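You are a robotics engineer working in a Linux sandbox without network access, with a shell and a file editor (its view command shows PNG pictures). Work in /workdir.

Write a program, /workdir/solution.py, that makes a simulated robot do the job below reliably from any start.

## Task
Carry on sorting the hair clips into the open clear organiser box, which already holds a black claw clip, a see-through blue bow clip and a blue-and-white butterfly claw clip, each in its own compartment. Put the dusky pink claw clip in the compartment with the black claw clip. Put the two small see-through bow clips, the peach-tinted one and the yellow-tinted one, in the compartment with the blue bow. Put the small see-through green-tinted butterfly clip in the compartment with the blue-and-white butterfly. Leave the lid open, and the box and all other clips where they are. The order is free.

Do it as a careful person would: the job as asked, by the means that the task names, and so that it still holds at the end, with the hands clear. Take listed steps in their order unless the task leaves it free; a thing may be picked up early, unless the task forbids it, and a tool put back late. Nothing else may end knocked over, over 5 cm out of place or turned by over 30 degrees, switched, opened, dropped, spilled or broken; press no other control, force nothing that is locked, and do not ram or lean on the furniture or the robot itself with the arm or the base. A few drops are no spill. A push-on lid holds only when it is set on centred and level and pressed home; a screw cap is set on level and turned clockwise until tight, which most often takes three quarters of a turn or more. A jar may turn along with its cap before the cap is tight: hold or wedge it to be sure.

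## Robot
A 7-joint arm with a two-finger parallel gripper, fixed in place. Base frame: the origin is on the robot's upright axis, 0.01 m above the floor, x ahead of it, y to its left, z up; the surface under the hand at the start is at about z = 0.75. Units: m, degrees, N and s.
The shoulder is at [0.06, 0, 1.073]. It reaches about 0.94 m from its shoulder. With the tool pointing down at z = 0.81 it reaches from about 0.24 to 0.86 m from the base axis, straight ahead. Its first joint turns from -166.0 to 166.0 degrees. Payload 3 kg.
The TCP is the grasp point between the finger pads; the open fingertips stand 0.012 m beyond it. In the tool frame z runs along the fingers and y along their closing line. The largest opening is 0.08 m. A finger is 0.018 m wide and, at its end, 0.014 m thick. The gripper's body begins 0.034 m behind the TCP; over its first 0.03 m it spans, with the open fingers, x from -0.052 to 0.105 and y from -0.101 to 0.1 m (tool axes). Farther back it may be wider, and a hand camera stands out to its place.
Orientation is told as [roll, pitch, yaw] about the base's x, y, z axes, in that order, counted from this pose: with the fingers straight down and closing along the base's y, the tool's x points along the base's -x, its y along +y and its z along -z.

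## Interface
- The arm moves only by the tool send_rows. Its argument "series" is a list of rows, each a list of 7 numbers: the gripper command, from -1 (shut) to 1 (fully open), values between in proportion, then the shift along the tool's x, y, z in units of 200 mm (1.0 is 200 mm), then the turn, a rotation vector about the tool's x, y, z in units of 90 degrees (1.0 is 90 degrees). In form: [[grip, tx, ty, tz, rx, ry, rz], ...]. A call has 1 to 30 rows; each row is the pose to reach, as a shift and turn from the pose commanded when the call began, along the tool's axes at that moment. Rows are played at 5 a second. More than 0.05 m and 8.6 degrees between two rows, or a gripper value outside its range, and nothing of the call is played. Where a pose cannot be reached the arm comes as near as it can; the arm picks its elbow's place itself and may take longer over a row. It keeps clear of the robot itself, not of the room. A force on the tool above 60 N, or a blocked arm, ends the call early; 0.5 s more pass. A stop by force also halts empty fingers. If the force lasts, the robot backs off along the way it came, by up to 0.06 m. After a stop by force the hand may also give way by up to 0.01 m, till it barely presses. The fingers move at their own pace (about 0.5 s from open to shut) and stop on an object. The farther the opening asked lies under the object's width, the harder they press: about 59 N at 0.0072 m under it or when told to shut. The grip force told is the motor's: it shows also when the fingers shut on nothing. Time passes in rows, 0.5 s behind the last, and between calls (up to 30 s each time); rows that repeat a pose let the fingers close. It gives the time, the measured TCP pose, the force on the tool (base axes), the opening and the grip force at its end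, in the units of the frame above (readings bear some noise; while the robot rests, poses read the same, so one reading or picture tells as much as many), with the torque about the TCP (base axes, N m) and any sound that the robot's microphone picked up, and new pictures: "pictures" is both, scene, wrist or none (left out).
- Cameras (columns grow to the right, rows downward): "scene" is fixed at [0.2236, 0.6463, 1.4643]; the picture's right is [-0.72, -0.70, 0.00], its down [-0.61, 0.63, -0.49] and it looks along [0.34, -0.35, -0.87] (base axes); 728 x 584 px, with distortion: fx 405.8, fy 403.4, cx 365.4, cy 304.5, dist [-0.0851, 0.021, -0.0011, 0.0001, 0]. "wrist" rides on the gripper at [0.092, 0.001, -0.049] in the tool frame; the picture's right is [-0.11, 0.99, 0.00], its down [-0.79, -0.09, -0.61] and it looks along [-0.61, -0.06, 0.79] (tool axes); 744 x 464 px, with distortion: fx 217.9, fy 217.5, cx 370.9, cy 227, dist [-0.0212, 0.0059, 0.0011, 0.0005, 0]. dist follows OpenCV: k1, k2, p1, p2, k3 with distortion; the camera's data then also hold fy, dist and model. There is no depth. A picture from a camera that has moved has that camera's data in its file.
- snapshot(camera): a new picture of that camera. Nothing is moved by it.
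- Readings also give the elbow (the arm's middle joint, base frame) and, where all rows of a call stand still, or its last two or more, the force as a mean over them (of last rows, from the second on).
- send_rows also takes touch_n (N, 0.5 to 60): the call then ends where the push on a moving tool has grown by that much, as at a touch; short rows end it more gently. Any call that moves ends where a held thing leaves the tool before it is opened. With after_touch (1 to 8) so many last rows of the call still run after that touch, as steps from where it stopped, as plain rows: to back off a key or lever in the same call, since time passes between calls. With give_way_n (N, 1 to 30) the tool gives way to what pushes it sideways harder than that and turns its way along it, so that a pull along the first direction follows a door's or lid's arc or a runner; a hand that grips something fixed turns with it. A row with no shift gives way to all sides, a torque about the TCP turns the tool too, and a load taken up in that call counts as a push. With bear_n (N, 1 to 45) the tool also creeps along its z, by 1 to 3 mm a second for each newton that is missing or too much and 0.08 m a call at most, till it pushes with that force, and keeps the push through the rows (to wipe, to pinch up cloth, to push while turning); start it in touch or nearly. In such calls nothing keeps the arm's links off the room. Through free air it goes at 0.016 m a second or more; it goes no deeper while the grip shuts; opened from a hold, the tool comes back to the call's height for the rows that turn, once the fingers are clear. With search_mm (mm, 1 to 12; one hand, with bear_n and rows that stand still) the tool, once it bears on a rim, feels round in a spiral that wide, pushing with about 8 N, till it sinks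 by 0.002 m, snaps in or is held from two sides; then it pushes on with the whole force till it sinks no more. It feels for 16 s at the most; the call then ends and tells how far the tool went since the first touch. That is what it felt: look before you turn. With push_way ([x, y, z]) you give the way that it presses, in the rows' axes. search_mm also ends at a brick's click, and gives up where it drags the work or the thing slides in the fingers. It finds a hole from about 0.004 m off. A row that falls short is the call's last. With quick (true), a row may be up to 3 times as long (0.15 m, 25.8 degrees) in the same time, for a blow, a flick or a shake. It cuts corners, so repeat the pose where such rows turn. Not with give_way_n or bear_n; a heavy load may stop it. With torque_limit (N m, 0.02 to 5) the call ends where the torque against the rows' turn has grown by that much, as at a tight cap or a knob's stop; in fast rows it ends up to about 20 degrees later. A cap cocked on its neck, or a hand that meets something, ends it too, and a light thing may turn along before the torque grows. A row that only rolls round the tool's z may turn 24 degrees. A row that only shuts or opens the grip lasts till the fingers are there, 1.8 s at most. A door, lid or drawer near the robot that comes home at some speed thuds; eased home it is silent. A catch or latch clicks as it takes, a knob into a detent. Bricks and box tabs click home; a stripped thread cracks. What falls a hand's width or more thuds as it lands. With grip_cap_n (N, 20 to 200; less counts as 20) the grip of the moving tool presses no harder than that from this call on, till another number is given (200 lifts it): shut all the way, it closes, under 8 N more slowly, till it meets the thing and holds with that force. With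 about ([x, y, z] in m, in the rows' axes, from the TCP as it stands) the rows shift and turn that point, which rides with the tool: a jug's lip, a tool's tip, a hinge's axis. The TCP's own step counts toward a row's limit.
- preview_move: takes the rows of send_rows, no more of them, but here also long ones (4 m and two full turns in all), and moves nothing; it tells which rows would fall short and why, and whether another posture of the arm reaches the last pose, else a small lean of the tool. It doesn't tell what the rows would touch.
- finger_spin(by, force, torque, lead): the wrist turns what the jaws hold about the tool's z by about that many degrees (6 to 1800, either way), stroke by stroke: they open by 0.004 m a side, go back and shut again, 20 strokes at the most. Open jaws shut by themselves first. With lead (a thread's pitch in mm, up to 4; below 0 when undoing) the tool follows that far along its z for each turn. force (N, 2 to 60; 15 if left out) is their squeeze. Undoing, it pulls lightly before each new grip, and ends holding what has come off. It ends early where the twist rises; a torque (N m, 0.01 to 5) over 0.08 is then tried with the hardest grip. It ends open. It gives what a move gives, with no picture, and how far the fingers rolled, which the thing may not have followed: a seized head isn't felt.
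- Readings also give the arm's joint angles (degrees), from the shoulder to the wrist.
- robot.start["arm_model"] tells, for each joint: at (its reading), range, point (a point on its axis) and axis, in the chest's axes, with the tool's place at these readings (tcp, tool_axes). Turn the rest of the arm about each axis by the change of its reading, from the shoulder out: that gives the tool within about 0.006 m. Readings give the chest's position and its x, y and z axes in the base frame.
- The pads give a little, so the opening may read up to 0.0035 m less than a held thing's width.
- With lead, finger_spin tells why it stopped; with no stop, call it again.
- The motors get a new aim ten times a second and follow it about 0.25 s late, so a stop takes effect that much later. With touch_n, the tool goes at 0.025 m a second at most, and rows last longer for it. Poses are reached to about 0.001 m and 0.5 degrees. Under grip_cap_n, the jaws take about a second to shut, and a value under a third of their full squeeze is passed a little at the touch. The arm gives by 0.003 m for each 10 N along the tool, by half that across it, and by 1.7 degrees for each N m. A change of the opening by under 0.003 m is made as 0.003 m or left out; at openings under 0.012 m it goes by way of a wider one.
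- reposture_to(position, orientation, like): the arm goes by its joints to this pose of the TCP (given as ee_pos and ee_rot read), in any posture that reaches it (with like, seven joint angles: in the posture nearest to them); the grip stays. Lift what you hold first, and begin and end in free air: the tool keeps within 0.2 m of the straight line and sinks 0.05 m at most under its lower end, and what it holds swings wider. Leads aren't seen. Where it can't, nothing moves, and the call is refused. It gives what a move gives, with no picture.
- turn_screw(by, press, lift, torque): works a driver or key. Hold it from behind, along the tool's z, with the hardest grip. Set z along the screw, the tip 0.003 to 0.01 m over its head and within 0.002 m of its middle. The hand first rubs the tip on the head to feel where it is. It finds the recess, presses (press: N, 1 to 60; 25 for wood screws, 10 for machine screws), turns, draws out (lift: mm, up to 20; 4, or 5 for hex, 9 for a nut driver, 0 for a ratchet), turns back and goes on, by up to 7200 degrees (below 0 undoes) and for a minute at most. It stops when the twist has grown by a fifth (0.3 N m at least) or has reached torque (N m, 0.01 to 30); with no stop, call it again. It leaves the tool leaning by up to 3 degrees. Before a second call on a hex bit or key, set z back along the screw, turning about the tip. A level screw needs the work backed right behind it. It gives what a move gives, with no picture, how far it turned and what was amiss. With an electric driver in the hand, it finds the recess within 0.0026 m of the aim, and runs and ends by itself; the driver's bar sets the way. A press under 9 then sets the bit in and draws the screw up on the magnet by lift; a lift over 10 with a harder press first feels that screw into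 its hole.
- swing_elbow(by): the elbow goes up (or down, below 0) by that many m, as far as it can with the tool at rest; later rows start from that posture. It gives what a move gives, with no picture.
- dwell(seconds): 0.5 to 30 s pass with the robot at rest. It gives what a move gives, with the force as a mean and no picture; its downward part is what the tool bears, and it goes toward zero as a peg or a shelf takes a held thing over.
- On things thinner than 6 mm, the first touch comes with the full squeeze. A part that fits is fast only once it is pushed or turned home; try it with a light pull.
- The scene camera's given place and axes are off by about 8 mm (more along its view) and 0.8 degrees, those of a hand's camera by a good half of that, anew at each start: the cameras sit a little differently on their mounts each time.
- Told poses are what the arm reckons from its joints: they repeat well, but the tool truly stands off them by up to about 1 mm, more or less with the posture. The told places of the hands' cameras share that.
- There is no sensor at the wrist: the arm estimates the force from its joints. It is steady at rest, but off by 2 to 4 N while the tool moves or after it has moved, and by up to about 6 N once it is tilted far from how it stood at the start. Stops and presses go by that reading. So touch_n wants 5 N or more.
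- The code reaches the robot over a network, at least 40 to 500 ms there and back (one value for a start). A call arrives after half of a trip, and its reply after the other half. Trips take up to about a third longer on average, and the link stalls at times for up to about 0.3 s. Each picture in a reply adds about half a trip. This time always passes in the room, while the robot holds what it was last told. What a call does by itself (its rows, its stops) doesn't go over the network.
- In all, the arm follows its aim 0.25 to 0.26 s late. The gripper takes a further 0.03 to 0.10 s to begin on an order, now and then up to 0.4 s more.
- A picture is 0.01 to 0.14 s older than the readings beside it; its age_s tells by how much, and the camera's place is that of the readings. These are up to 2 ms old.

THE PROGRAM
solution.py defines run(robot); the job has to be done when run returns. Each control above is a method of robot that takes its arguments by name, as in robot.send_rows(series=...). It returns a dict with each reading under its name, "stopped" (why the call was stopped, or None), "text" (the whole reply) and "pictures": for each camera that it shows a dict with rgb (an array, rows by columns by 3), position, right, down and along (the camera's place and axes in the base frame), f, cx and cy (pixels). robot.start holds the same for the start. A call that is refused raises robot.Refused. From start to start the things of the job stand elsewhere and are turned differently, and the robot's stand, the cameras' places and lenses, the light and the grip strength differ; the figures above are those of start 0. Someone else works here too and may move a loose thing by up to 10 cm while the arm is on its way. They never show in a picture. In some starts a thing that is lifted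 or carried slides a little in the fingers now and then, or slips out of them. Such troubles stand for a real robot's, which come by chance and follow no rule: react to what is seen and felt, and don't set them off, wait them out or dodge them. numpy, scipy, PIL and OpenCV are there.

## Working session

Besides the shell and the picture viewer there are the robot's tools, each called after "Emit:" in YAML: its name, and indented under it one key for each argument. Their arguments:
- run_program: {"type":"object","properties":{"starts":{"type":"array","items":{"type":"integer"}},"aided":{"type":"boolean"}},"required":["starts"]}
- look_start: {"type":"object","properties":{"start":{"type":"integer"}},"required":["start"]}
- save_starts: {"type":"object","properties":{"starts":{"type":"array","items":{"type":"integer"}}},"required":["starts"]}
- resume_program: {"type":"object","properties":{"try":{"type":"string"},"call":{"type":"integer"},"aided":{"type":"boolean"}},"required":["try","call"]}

Start 0 reads:
clock: 0.0
ee_pos: [0.3549, 0.4332, 1.0952]
ee_rot: [0.0, 0.0, 0.0]
wrist_force: [0.0, 0.0, 0.0]
wrist_torque: [0.0, 0.0, 0.0]
width: 0.0799
grip_force: 0.0
joint angles: [55.2, -5.1, 0.5, 120.9, 0.0, 64.2, 55.7]
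elbow: [0.09, 0.0449, 1.3951]
chest position: [0.0, 0.0001, 1.073]
chest axes: [[1.0, 0.0, 0.0], [0.0, 1.0, 0.0], [0.0, 0.0, 1.0]]
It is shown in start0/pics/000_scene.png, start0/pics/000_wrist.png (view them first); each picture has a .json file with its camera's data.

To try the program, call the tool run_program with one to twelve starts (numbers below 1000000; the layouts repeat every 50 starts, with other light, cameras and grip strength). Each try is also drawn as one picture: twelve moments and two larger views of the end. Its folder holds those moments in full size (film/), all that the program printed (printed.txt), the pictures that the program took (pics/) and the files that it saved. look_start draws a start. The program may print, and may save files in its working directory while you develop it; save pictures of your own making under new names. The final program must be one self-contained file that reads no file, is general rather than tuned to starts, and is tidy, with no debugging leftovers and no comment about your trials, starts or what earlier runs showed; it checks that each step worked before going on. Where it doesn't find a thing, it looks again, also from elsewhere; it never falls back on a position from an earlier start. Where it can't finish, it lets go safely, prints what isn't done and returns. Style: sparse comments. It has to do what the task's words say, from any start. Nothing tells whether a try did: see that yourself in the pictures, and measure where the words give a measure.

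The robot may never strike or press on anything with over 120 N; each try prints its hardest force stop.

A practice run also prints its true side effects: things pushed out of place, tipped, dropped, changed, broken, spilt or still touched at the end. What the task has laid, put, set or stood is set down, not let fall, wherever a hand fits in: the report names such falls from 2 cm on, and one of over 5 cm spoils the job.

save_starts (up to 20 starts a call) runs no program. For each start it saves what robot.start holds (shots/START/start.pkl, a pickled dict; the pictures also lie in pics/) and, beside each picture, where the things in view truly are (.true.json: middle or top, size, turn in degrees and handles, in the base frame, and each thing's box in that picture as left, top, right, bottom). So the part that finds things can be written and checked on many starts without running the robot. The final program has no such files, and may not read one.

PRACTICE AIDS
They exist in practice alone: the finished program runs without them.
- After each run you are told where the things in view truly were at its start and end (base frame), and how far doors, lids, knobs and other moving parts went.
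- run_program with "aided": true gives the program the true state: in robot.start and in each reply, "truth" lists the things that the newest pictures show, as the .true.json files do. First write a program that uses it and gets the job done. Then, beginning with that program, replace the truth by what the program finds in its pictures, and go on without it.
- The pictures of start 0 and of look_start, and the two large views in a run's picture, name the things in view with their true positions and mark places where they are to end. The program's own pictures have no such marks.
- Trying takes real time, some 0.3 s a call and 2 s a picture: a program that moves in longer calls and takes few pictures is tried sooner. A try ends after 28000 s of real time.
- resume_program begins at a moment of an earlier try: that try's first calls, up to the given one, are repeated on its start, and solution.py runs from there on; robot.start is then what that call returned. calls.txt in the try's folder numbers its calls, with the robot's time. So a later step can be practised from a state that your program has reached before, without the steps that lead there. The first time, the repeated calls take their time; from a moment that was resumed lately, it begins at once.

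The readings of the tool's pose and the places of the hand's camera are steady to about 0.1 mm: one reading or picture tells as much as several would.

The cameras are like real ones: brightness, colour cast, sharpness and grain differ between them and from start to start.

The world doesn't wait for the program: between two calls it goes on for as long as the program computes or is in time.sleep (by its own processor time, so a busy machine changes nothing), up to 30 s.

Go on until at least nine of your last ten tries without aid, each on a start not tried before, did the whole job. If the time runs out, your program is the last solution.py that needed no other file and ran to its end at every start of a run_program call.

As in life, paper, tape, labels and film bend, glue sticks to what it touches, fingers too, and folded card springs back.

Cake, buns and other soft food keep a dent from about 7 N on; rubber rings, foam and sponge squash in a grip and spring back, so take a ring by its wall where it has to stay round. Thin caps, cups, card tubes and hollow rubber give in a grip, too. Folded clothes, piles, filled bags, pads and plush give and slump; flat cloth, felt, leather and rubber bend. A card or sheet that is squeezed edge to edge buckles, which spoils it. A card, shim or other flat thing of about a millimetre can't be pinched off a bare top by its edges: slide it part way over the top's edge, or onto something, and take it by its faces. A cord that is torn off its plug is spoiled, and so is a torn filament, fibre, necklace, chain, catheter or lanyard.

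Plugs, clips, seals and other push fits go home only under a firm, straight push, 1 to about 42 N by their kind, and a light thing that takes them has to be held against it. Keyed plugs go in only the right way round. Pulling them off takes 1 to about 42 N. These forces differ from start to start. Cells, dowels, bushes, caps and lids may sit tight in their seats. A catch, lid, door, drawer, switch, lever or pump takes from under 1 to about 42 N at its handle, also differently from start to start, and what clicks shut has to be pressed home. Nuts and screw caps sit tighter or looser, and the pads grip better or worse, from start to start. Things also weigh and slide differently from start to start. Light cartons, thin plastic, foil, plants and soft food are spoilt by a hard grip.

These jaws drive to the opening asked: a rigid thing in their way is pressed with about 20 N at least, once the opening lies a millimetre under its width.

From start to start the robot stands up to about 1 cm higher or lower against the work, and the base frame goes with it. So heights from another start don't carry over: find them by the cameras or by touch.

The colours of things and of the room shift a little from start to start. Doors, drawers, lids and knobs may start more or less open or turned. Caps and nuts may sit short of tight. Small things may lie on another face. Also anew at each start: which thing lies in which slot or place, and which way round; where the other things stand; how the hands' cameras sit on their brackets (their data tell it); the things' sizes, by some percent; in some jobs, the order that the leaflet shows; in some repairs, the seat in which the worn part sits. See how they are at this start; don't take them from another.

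```bash
cd /workdir; ls -laR . | head -50; cat start0/pics/*.json; nproc; free -g; python3 -V; pip list 2>/dev/null
```

```text
.:
total 16
drwxr-xr-x  4 agent agent 4096 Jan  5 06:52 .
drwxr-xr-x 22 root  root  4096 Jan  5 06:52 ..
drwxr-xr-x  2 agent agent 4096 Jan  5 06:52 pics
drwxr-xr-x  3 agent agent 4096 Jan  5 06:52 start0

./pics:
total 8
drwxr-xr-x 2 agent agent 4096 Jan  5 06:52 .
drwxr-xr-x 4 agent agent 4096 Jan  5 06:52 ..

./start0:
total 12
drwxr-xr-x 3 agent agent 4096 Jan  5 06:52 .
drwxr-xr-x 4 agent agent 4096 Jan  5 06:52 ..
drwxr-xr-x 2 agent agent 4096 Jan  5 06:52 pics

./start0/pics:
total 828
drwxr-xr-x 2 agent agent   4096 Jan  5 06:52 .
drwxr-xr-x 3 agent agent   4096 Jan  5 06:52 ..
-rw-r--r-- 1 agent agent    274 Jan  1  1970 000_scene.json
-rw-r--r-- 1 agent agent 465197 Jan  1  1970 000_scene.png
-rw-r--r-- 1 agent agent    275 Jan  1  1970 000_wrist.json
-rw-r--r-- 1 agent agent 364274 Jan  1  1970 000_wrist.png
{"position": [0.2236, 0.6463, 1.4643], "right": [-0.7169, -0.6972, 0.0], "down": [-0.6093, 0.6265, -0.486], "along": [0.3388, -0.3484, -0.874], "f": 405.8, "cx": 365.4, "cy": 304.5, "fy": 403.4, "dist": [-0.0851, 0.021, -0.0011, 0.0001, 0], "model": "radial", "age_s": 0.07}{"position": [0.2618, 0.4329, 1.1431], "right": [0.1063, 0.9943, 0.0008], "down": [0.789, -0.0849, 0.6086], "along": [0.6052, -0.064, -0.7935], "f": 217.9, "cx": 370.9, "cy": 227.0, "fy": 217.5, "dist": [-0.0212, 0.0059, 0.0011, 0.0005, 0], "model": "radial", "age_s": 0.074}2
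               total        used        free      shared  buff/cache   available
Mem:               3           0           3           0           0           3
Swap:              0           0           0
Python 3.13.15
```

View /workdir/start0/pics/000_scene.png

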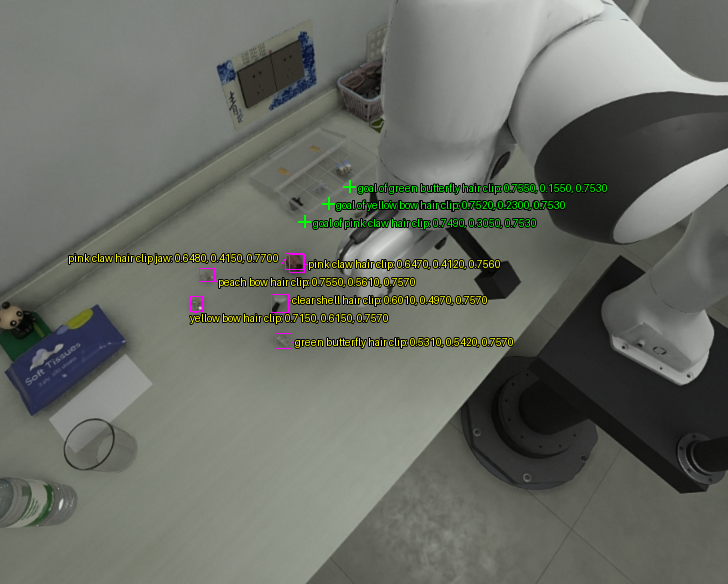

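View /workdir/start0/pics/000_wrist.png

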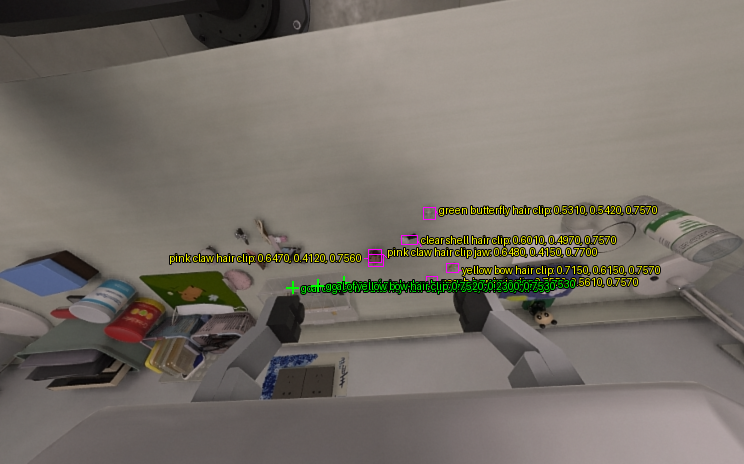

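Emit:
save_starts:
  starts: [0,1,2,3,4,5,6,7,8,9,10,11,12,13,14,15,16,17,18,19]

```text
shots/0: start.pkl, pics/000_scene.true.json, pics/000_wrist.true.json
shots/1: start.pkl, pics/000_scene.true.json, pics/000_wrist.true.json
shots/2: start.pkl, pics/000_scene.true.json, pics/000_wrist.true.json
shots/3: start.pkl, pics/000_scene.true.json, pics/000_wrist.true.json
shots/4: start.pkl, pics/000_scene.true.json, pics/000_wrist.true.json
shots/5: start.pkl, pics/000_scene.true.json, pics/000_wrist.true.json
shots/6: start.pkl, pics/000_scene.true.json, pics/000_wrist.true.json
shots/7: start.pkl, pics/000_scene.true.json, pics/000_wrist.true.json
shots/8: start.pkl, pics/000_scene.true.json, pics/000_wrist.true.json
shots/9: start.pkl, pics/000_scene.true.json, pics/000_wrist.true.json
shots/10: start.pkl, pics/000_scene.true.json, pics/000_wrist.true.json
shots/11: start.pkl, pics/000_scene.true.json, pics/000_wrist.true.json
shots/12: start.pkl, pics/000_scene.true.json, pics/000_wrist.true.json
shots/13: start.pkl, pics/000_scene.true.json, pics/000_wrist.true.json
shots/14: start.pkl, pics/000_scene.true.json, pics/000_wrist.true.json
shots/15: start.pkl, pics/000_scene.true.json, pics/000_wrist.true.json
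shots/16: start.pkl, pics/000_scene.true.json, pics/000_wrist.true.json
shots/17: start.pkl, pics/000_scene.true.json, pics/000_wrist.true.json
shots/18: start.pkl, pics/000_scene.true.json, pics/000_wrist.true.json
shots/19: start.pkl, pics/000_scene.true.json, pics/000_wrist.true.json
```

```bash
cd /workdir; ls; python3 -c "
import numpy, scipy, cv2, PIL; print(numpy.__version__, scipy.__version__, cv2.__version__, PIL.__version__)"; python3 -c "import torch" ; python3 -c "import sklearn"; python3 -c "import matplotlib"; which gcc g++ cc clang; python3 -c "import numba"; lscpu | head -40
```

```text
pics
shots
start0
2.3.5 1.16.1 4.12.0 12.3.0Traceback (most recent call last):
  File "<string>", line 1, in <module>
    import torch
ModuleNotFoundError: No module named 'torch'
Traceback (most recent call last):
  File "<string>", line 1, in <module>
    import sklearn
ModuleNotFoundError: No module named 'sklearn'
Traceback (most recent call last):
  File "<string>", line 1, in <module>
    import matplotlib
ModuleNotFoundError: No module named 'matplotlib'
which: no gcc in (/usr/local/sbin:/usr/local/bin:/usr/sbin:/usr/bin:/sbin:/bin)
which: no g++ in (/usr/local/sbin:/usr/local/bin:/usr/sbin:/usr/bin:/sbin:/bin)
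which: no cc in (/usr/local/sbin:/usr/local/bin:/usr/sbin:/usr/bin:/sbin:/bin)
which: no clang in (/usr/local/sbin:/usr/local/bin:/usr/sbin:/usr/bin:/sbin:/bin)
Traceback (most recent call last):
  File "<string>", line 1, in <module>
    import numba
ModuleNotFoundError: No module named 'numba'
bash: lscpu: command not found
```

```bash
cd /workdir; ls shots/0/pics; cat shots/0/pics/000_scene.true.json; echo; cat shots/0/pics/000_wrist.true.json; echo; python3 -c "
import pickle
d=pickle.load(open('shots/0/start.pkl','rb'))
for k,v in d.items():
    if k=='pictures':
        for c,p in v.items(): print(c,{a:(b if a!='rgb' else b.shape) for a,b in p.items()})
    else: print(k,v)
"
```

```text
000_scene.json
000_scene.png
000_scene.true.json
000_wrist.json
000_wrist.png
000_wrist.true.json
{"time_s": 0.0, "things": [{"name": "pink claw hair clip", "centre": [0.647, 0.412, 0.756], "size": [0.037, 0.016, 0.032], "yaw": -25.0, "tilt": 104, "foot_top_z": [0.744, 0.768], "box": [289, 254, 304, 272]}, {"name": "organiser box first compartment", "top": [0.749, 0.305, 0.753], "size": [0.036, 0.09], "yaw": -88.0}, {"name": "peach bow hair clip", "centre": [0.755, 0.561, 0.757], "size": [0.03, 0.026, 0.01], "yaw": -103.0, "tilt": 0, "foot_top_z": [0.752, 0.762], "box": [199, 268, 214, 281]}, {"name": "organiser box third compartment", "top": [0.752, 0.23, 0.753], "size": [0.036, 0.09], "yaw": -88.0}, {"name": "green butterfly hair clip", "centre": [0.531, 0.542, 0.757], "size": [0.032, 0.022, 0.01], "yaw": -171.0, "tilt": 0, "foot_top_z": [0.752, 0.762], "box": [275, 333, 291, 348]}, {"name": "organiser box fifth compartment", "top": [0.755, 0.155, 0.753], "size": [0.036, 0.09], "yaw": -88.0}, {"name": "yellow bow hair clip", "centre": [0.715, 0.615, 0.757], "size": [0.033, 0.025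, 0.01], "yaw": 143.0, "tilt": 0, "foot_top_z": [0.752, 0.762], "box": [190, 296, 202, 311]}, {"name": "clear shell hair clip", "centre": [0.601, 0.497, 0.757], "size": [0.04, 0.031, 0.01], "yaw": -66.0, "tilt": 0, "foot_top_z": [0.752, 0.762], "box": [271, 294, 288, 312]}, {"name": "pink claw hair clip jaw", "centre": [0.648, 0.415, 0.77], "handles": [[0.654, 0.427, 0.766]], "moves": "turns", "axis": [-0.91, 0.42, -0.03], "pivot": [0.649, 0.418, 0.761], "now": -0.0, "shut_open": [0.0, 52.0], "box": [285, 253, 303, 269]}]}
{"time_s": 0.0, "things": [{"name": "pink claw hair clip", "centre": [0.647, 0.412, 0.756], "size": [0.037, 0.016, 0.032], "yaw": -25.0, "tilt": 104, "foot_top_z": [0.744, 0.768], "box": [368, 249, 381, 262]}, {"name": "organiser box first compartment", "top": [0.749, 0.305, 0.753], "size": [0.036, 0.09], "yaw": -88.0}, {"name": "peach bow hair clip", "centre": [0.755, 0.561, 0.757], "size": [0.03, 0.026, 0.01], "yaw": -103.0, "tilt": 0, "foot_top_z": [0.752, 0.762], "box": [426, 276, 437, 283]}, {"name": "organiser box third compartment", "top": [0.752, 0.23, 0.753], "size": [0.036, 0.09], "yaw": -88.0}, {"name": "green butterfly hair clip", "centre": [0.531, 0.542, 0.757], "size": [0.032, 0.022, 0.01], "yaw": -171.0, "tilt": 0, "foot_top_z": [0.752, 0.762], "box": [423, 207, 435, 219]}, {"name": "organiser box fifth compartment", "top": [0.755, 0.155, 0.753], "size": [0.036, 0.09], "yaw": -88.0}, {"name": "yellow bow hair clip", "centre": [0.715, 0.615, 0.757], "size": [0.033, 0.025, 0.01], "yaw": 143.0, "tilt": 0, "foot_top_z": [0.752, 0.762], "box": [446, 263, 458, 272]}, {"name": "clear shell hair clip", "centre": [0.601, 0.497, 0.757], "size": [0.04, 0.031, 0.01], "yaw": -66.0, "tilt": 0, "foot_top_z": [0.752, 0.762], "box": [401, 235, 417, 244]},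 {"name": "pink claw hair clip jaw", "centre": [0.648, 0.415, 0.77], "handles": [[0.654, 0.427, 0.766]], "moves": "turns", "axis": [-0.91, 0.42, -0.03], "pivot": [0.649, 0.418, 0.761], "now": -0.0, "shut_open": [0.0, 52.0], "box": [368, 254, 383, 266]}]}
stopped None
text clock: 0.0
ee_pos: [0.3549, 0.4332, 1.0952]
ee_rot: [0.0, 0.0, 0.0]
wrist_force: [0.0, 0.0, 0.0]
wrist_torque: [0.0, 0.0, 0.0]
width: 0.0799
grip_force: 0.0
joint angles: [55.2, -5.1, 0.5, 120.9, 0.0, 64.2, 55.7]
elbow: [0.09, 0.0449, 1.3951]
chest position: [0.0, 0.0001, 1.073]
chest axes: [[1.0, 0.0, 0.0], [0.0, 1.0, 0.0], [0.0, 0.0, 1.0]]
clock 0.0
ee_pos [0.3549, 0.4332, 1.0952]
ee_rot [0.0, 0.0, 0.0]
wrist_force [0.0, 0.0, 0.0]
wrist_torque [0.0, 0.0, 0.0]
width 0.0799
grip_force 0.0
joint angles [55.2, -5.1, 0.5, 120.9, 0.0, 64.2, 55.7]
elbow [0.09, 0.0449, 1.3951]
chest position [0.0, 0.0001, 1.073]
chest axes [[1.0, 0.0, 0.0], [0.0, 1.0, 0.0], [0.0, 0.0, 1.0]]
scene {'position': array([0.2236, 0.6463, 1.4643]), 'right': array([-0.7169, -0.6972,  0.    ]), 'down': array([-0.6093,  0.6265, -0.486 ]), 'along': array([ 0.3388, -0.3484, -0.874 ]), 'f': 405.8, 'cx': 365.4, 'cy': 304.5, 'fy': 403.4, 'dist': array([-0.0851,  0.021 , -0.0011,  0.0001,  0.    ]), 'model': 'radial', 'age_s': 0.07, 'rgb': (584, 728, 3)}
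wrist {'position': array([0.2618, 0.4329, 1.1431]), 'right': array([1.063e-01, 9.943e-01, 8.000e-04]), 'down': array([ 0.789 , -0.0849,  0.6086]), 'along': array([ 0.6052, -0.064 , -0.7935]), 'f': 217.9, 'cx': 370.9, 'cy': 227.0, 'fy': 217.5, 'dist': array([-0.0212,  0.0059,  0.0011,  0.0005,  0.    ]), 'model': 'radial', 'age_s': 0.074, 'rgb': (464, 744, 3)}
arm_model {'at': [55.24, -5.06, 0.5, 120.89, 0.03, 64.17, 55.71], 'range': [[-164.0, 164.0], [-99.0, 99.0], [-164.0, 164.0], [6.0, 174.0], [-164.0, 164.0], [-33.0, 179.0], [-209.0, 119.0]], 'point': [[0.06, 0.0, 0.0], [0.06, 0.0, 0.0], [0.0441, -0.0229, 0.3148], [0.0904, 0.045, 0.322], [0.3052, 0.3603, 0.229], [0.3052, 0.3603, 0.229], [0.3548, 0.4331, 0.122]], 'axis': [[0.0, 0.0, 1.0], [-0.8216, 0.5701, 0.0], [-0.0503, -0.0725, 0.9961], [-0.8265, 0.563, -0.0008], [0.507, 0.7437, -0.4356], [-0.8264, 0.5631, -0.0003], [0.0003, -0.0001, -1.0]], 'slides': [False, False, False, False, False, False, False], 'tcp': [0.3549, 0.433, 0.022], 'tool_axes': [[-1.0, -0.0003, -0.0003], [-0.0003, 1.0, -0.0001], [0.0003, -0.0001, -1.0]]}
```

Emit:
save_starts:
  starts: [20,21,22,23,24,25,26,27,28,29]

```text
shots/20: start.pkl, pics/000_scene.true.json, pics/000_wrist.true.json
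shots/21: start.pkl, pics/000_scene.true.json, pics/000_wrist.true.json
shots/22: start.pkl, pics/000_scene.true.json, pics/000_wrist.true.json
shots/23: start.pkl, pics/000_scene.true.json, pics/000_wrist.true.json
shots/24: start.pkl, pics/000_scene.true.json, pics/000_wrist.true.json
shots/25: start.pkl, pics/000_scene.true.json, pics/000_wrist.true.json
shots/26: start.pkl, pics/000_scene.true.json, pics/000_wrist.true.json
shots/27: start.pkl, pics/000_scene.true.json, pics/000_wrist.true.json
shots/28: start.pkl, pics/000_scene.true.json, pics/000_wrist.true.json
shots/29: start.pkl, pics/000_scene.true.json, pics/000_wrist.true.json
```

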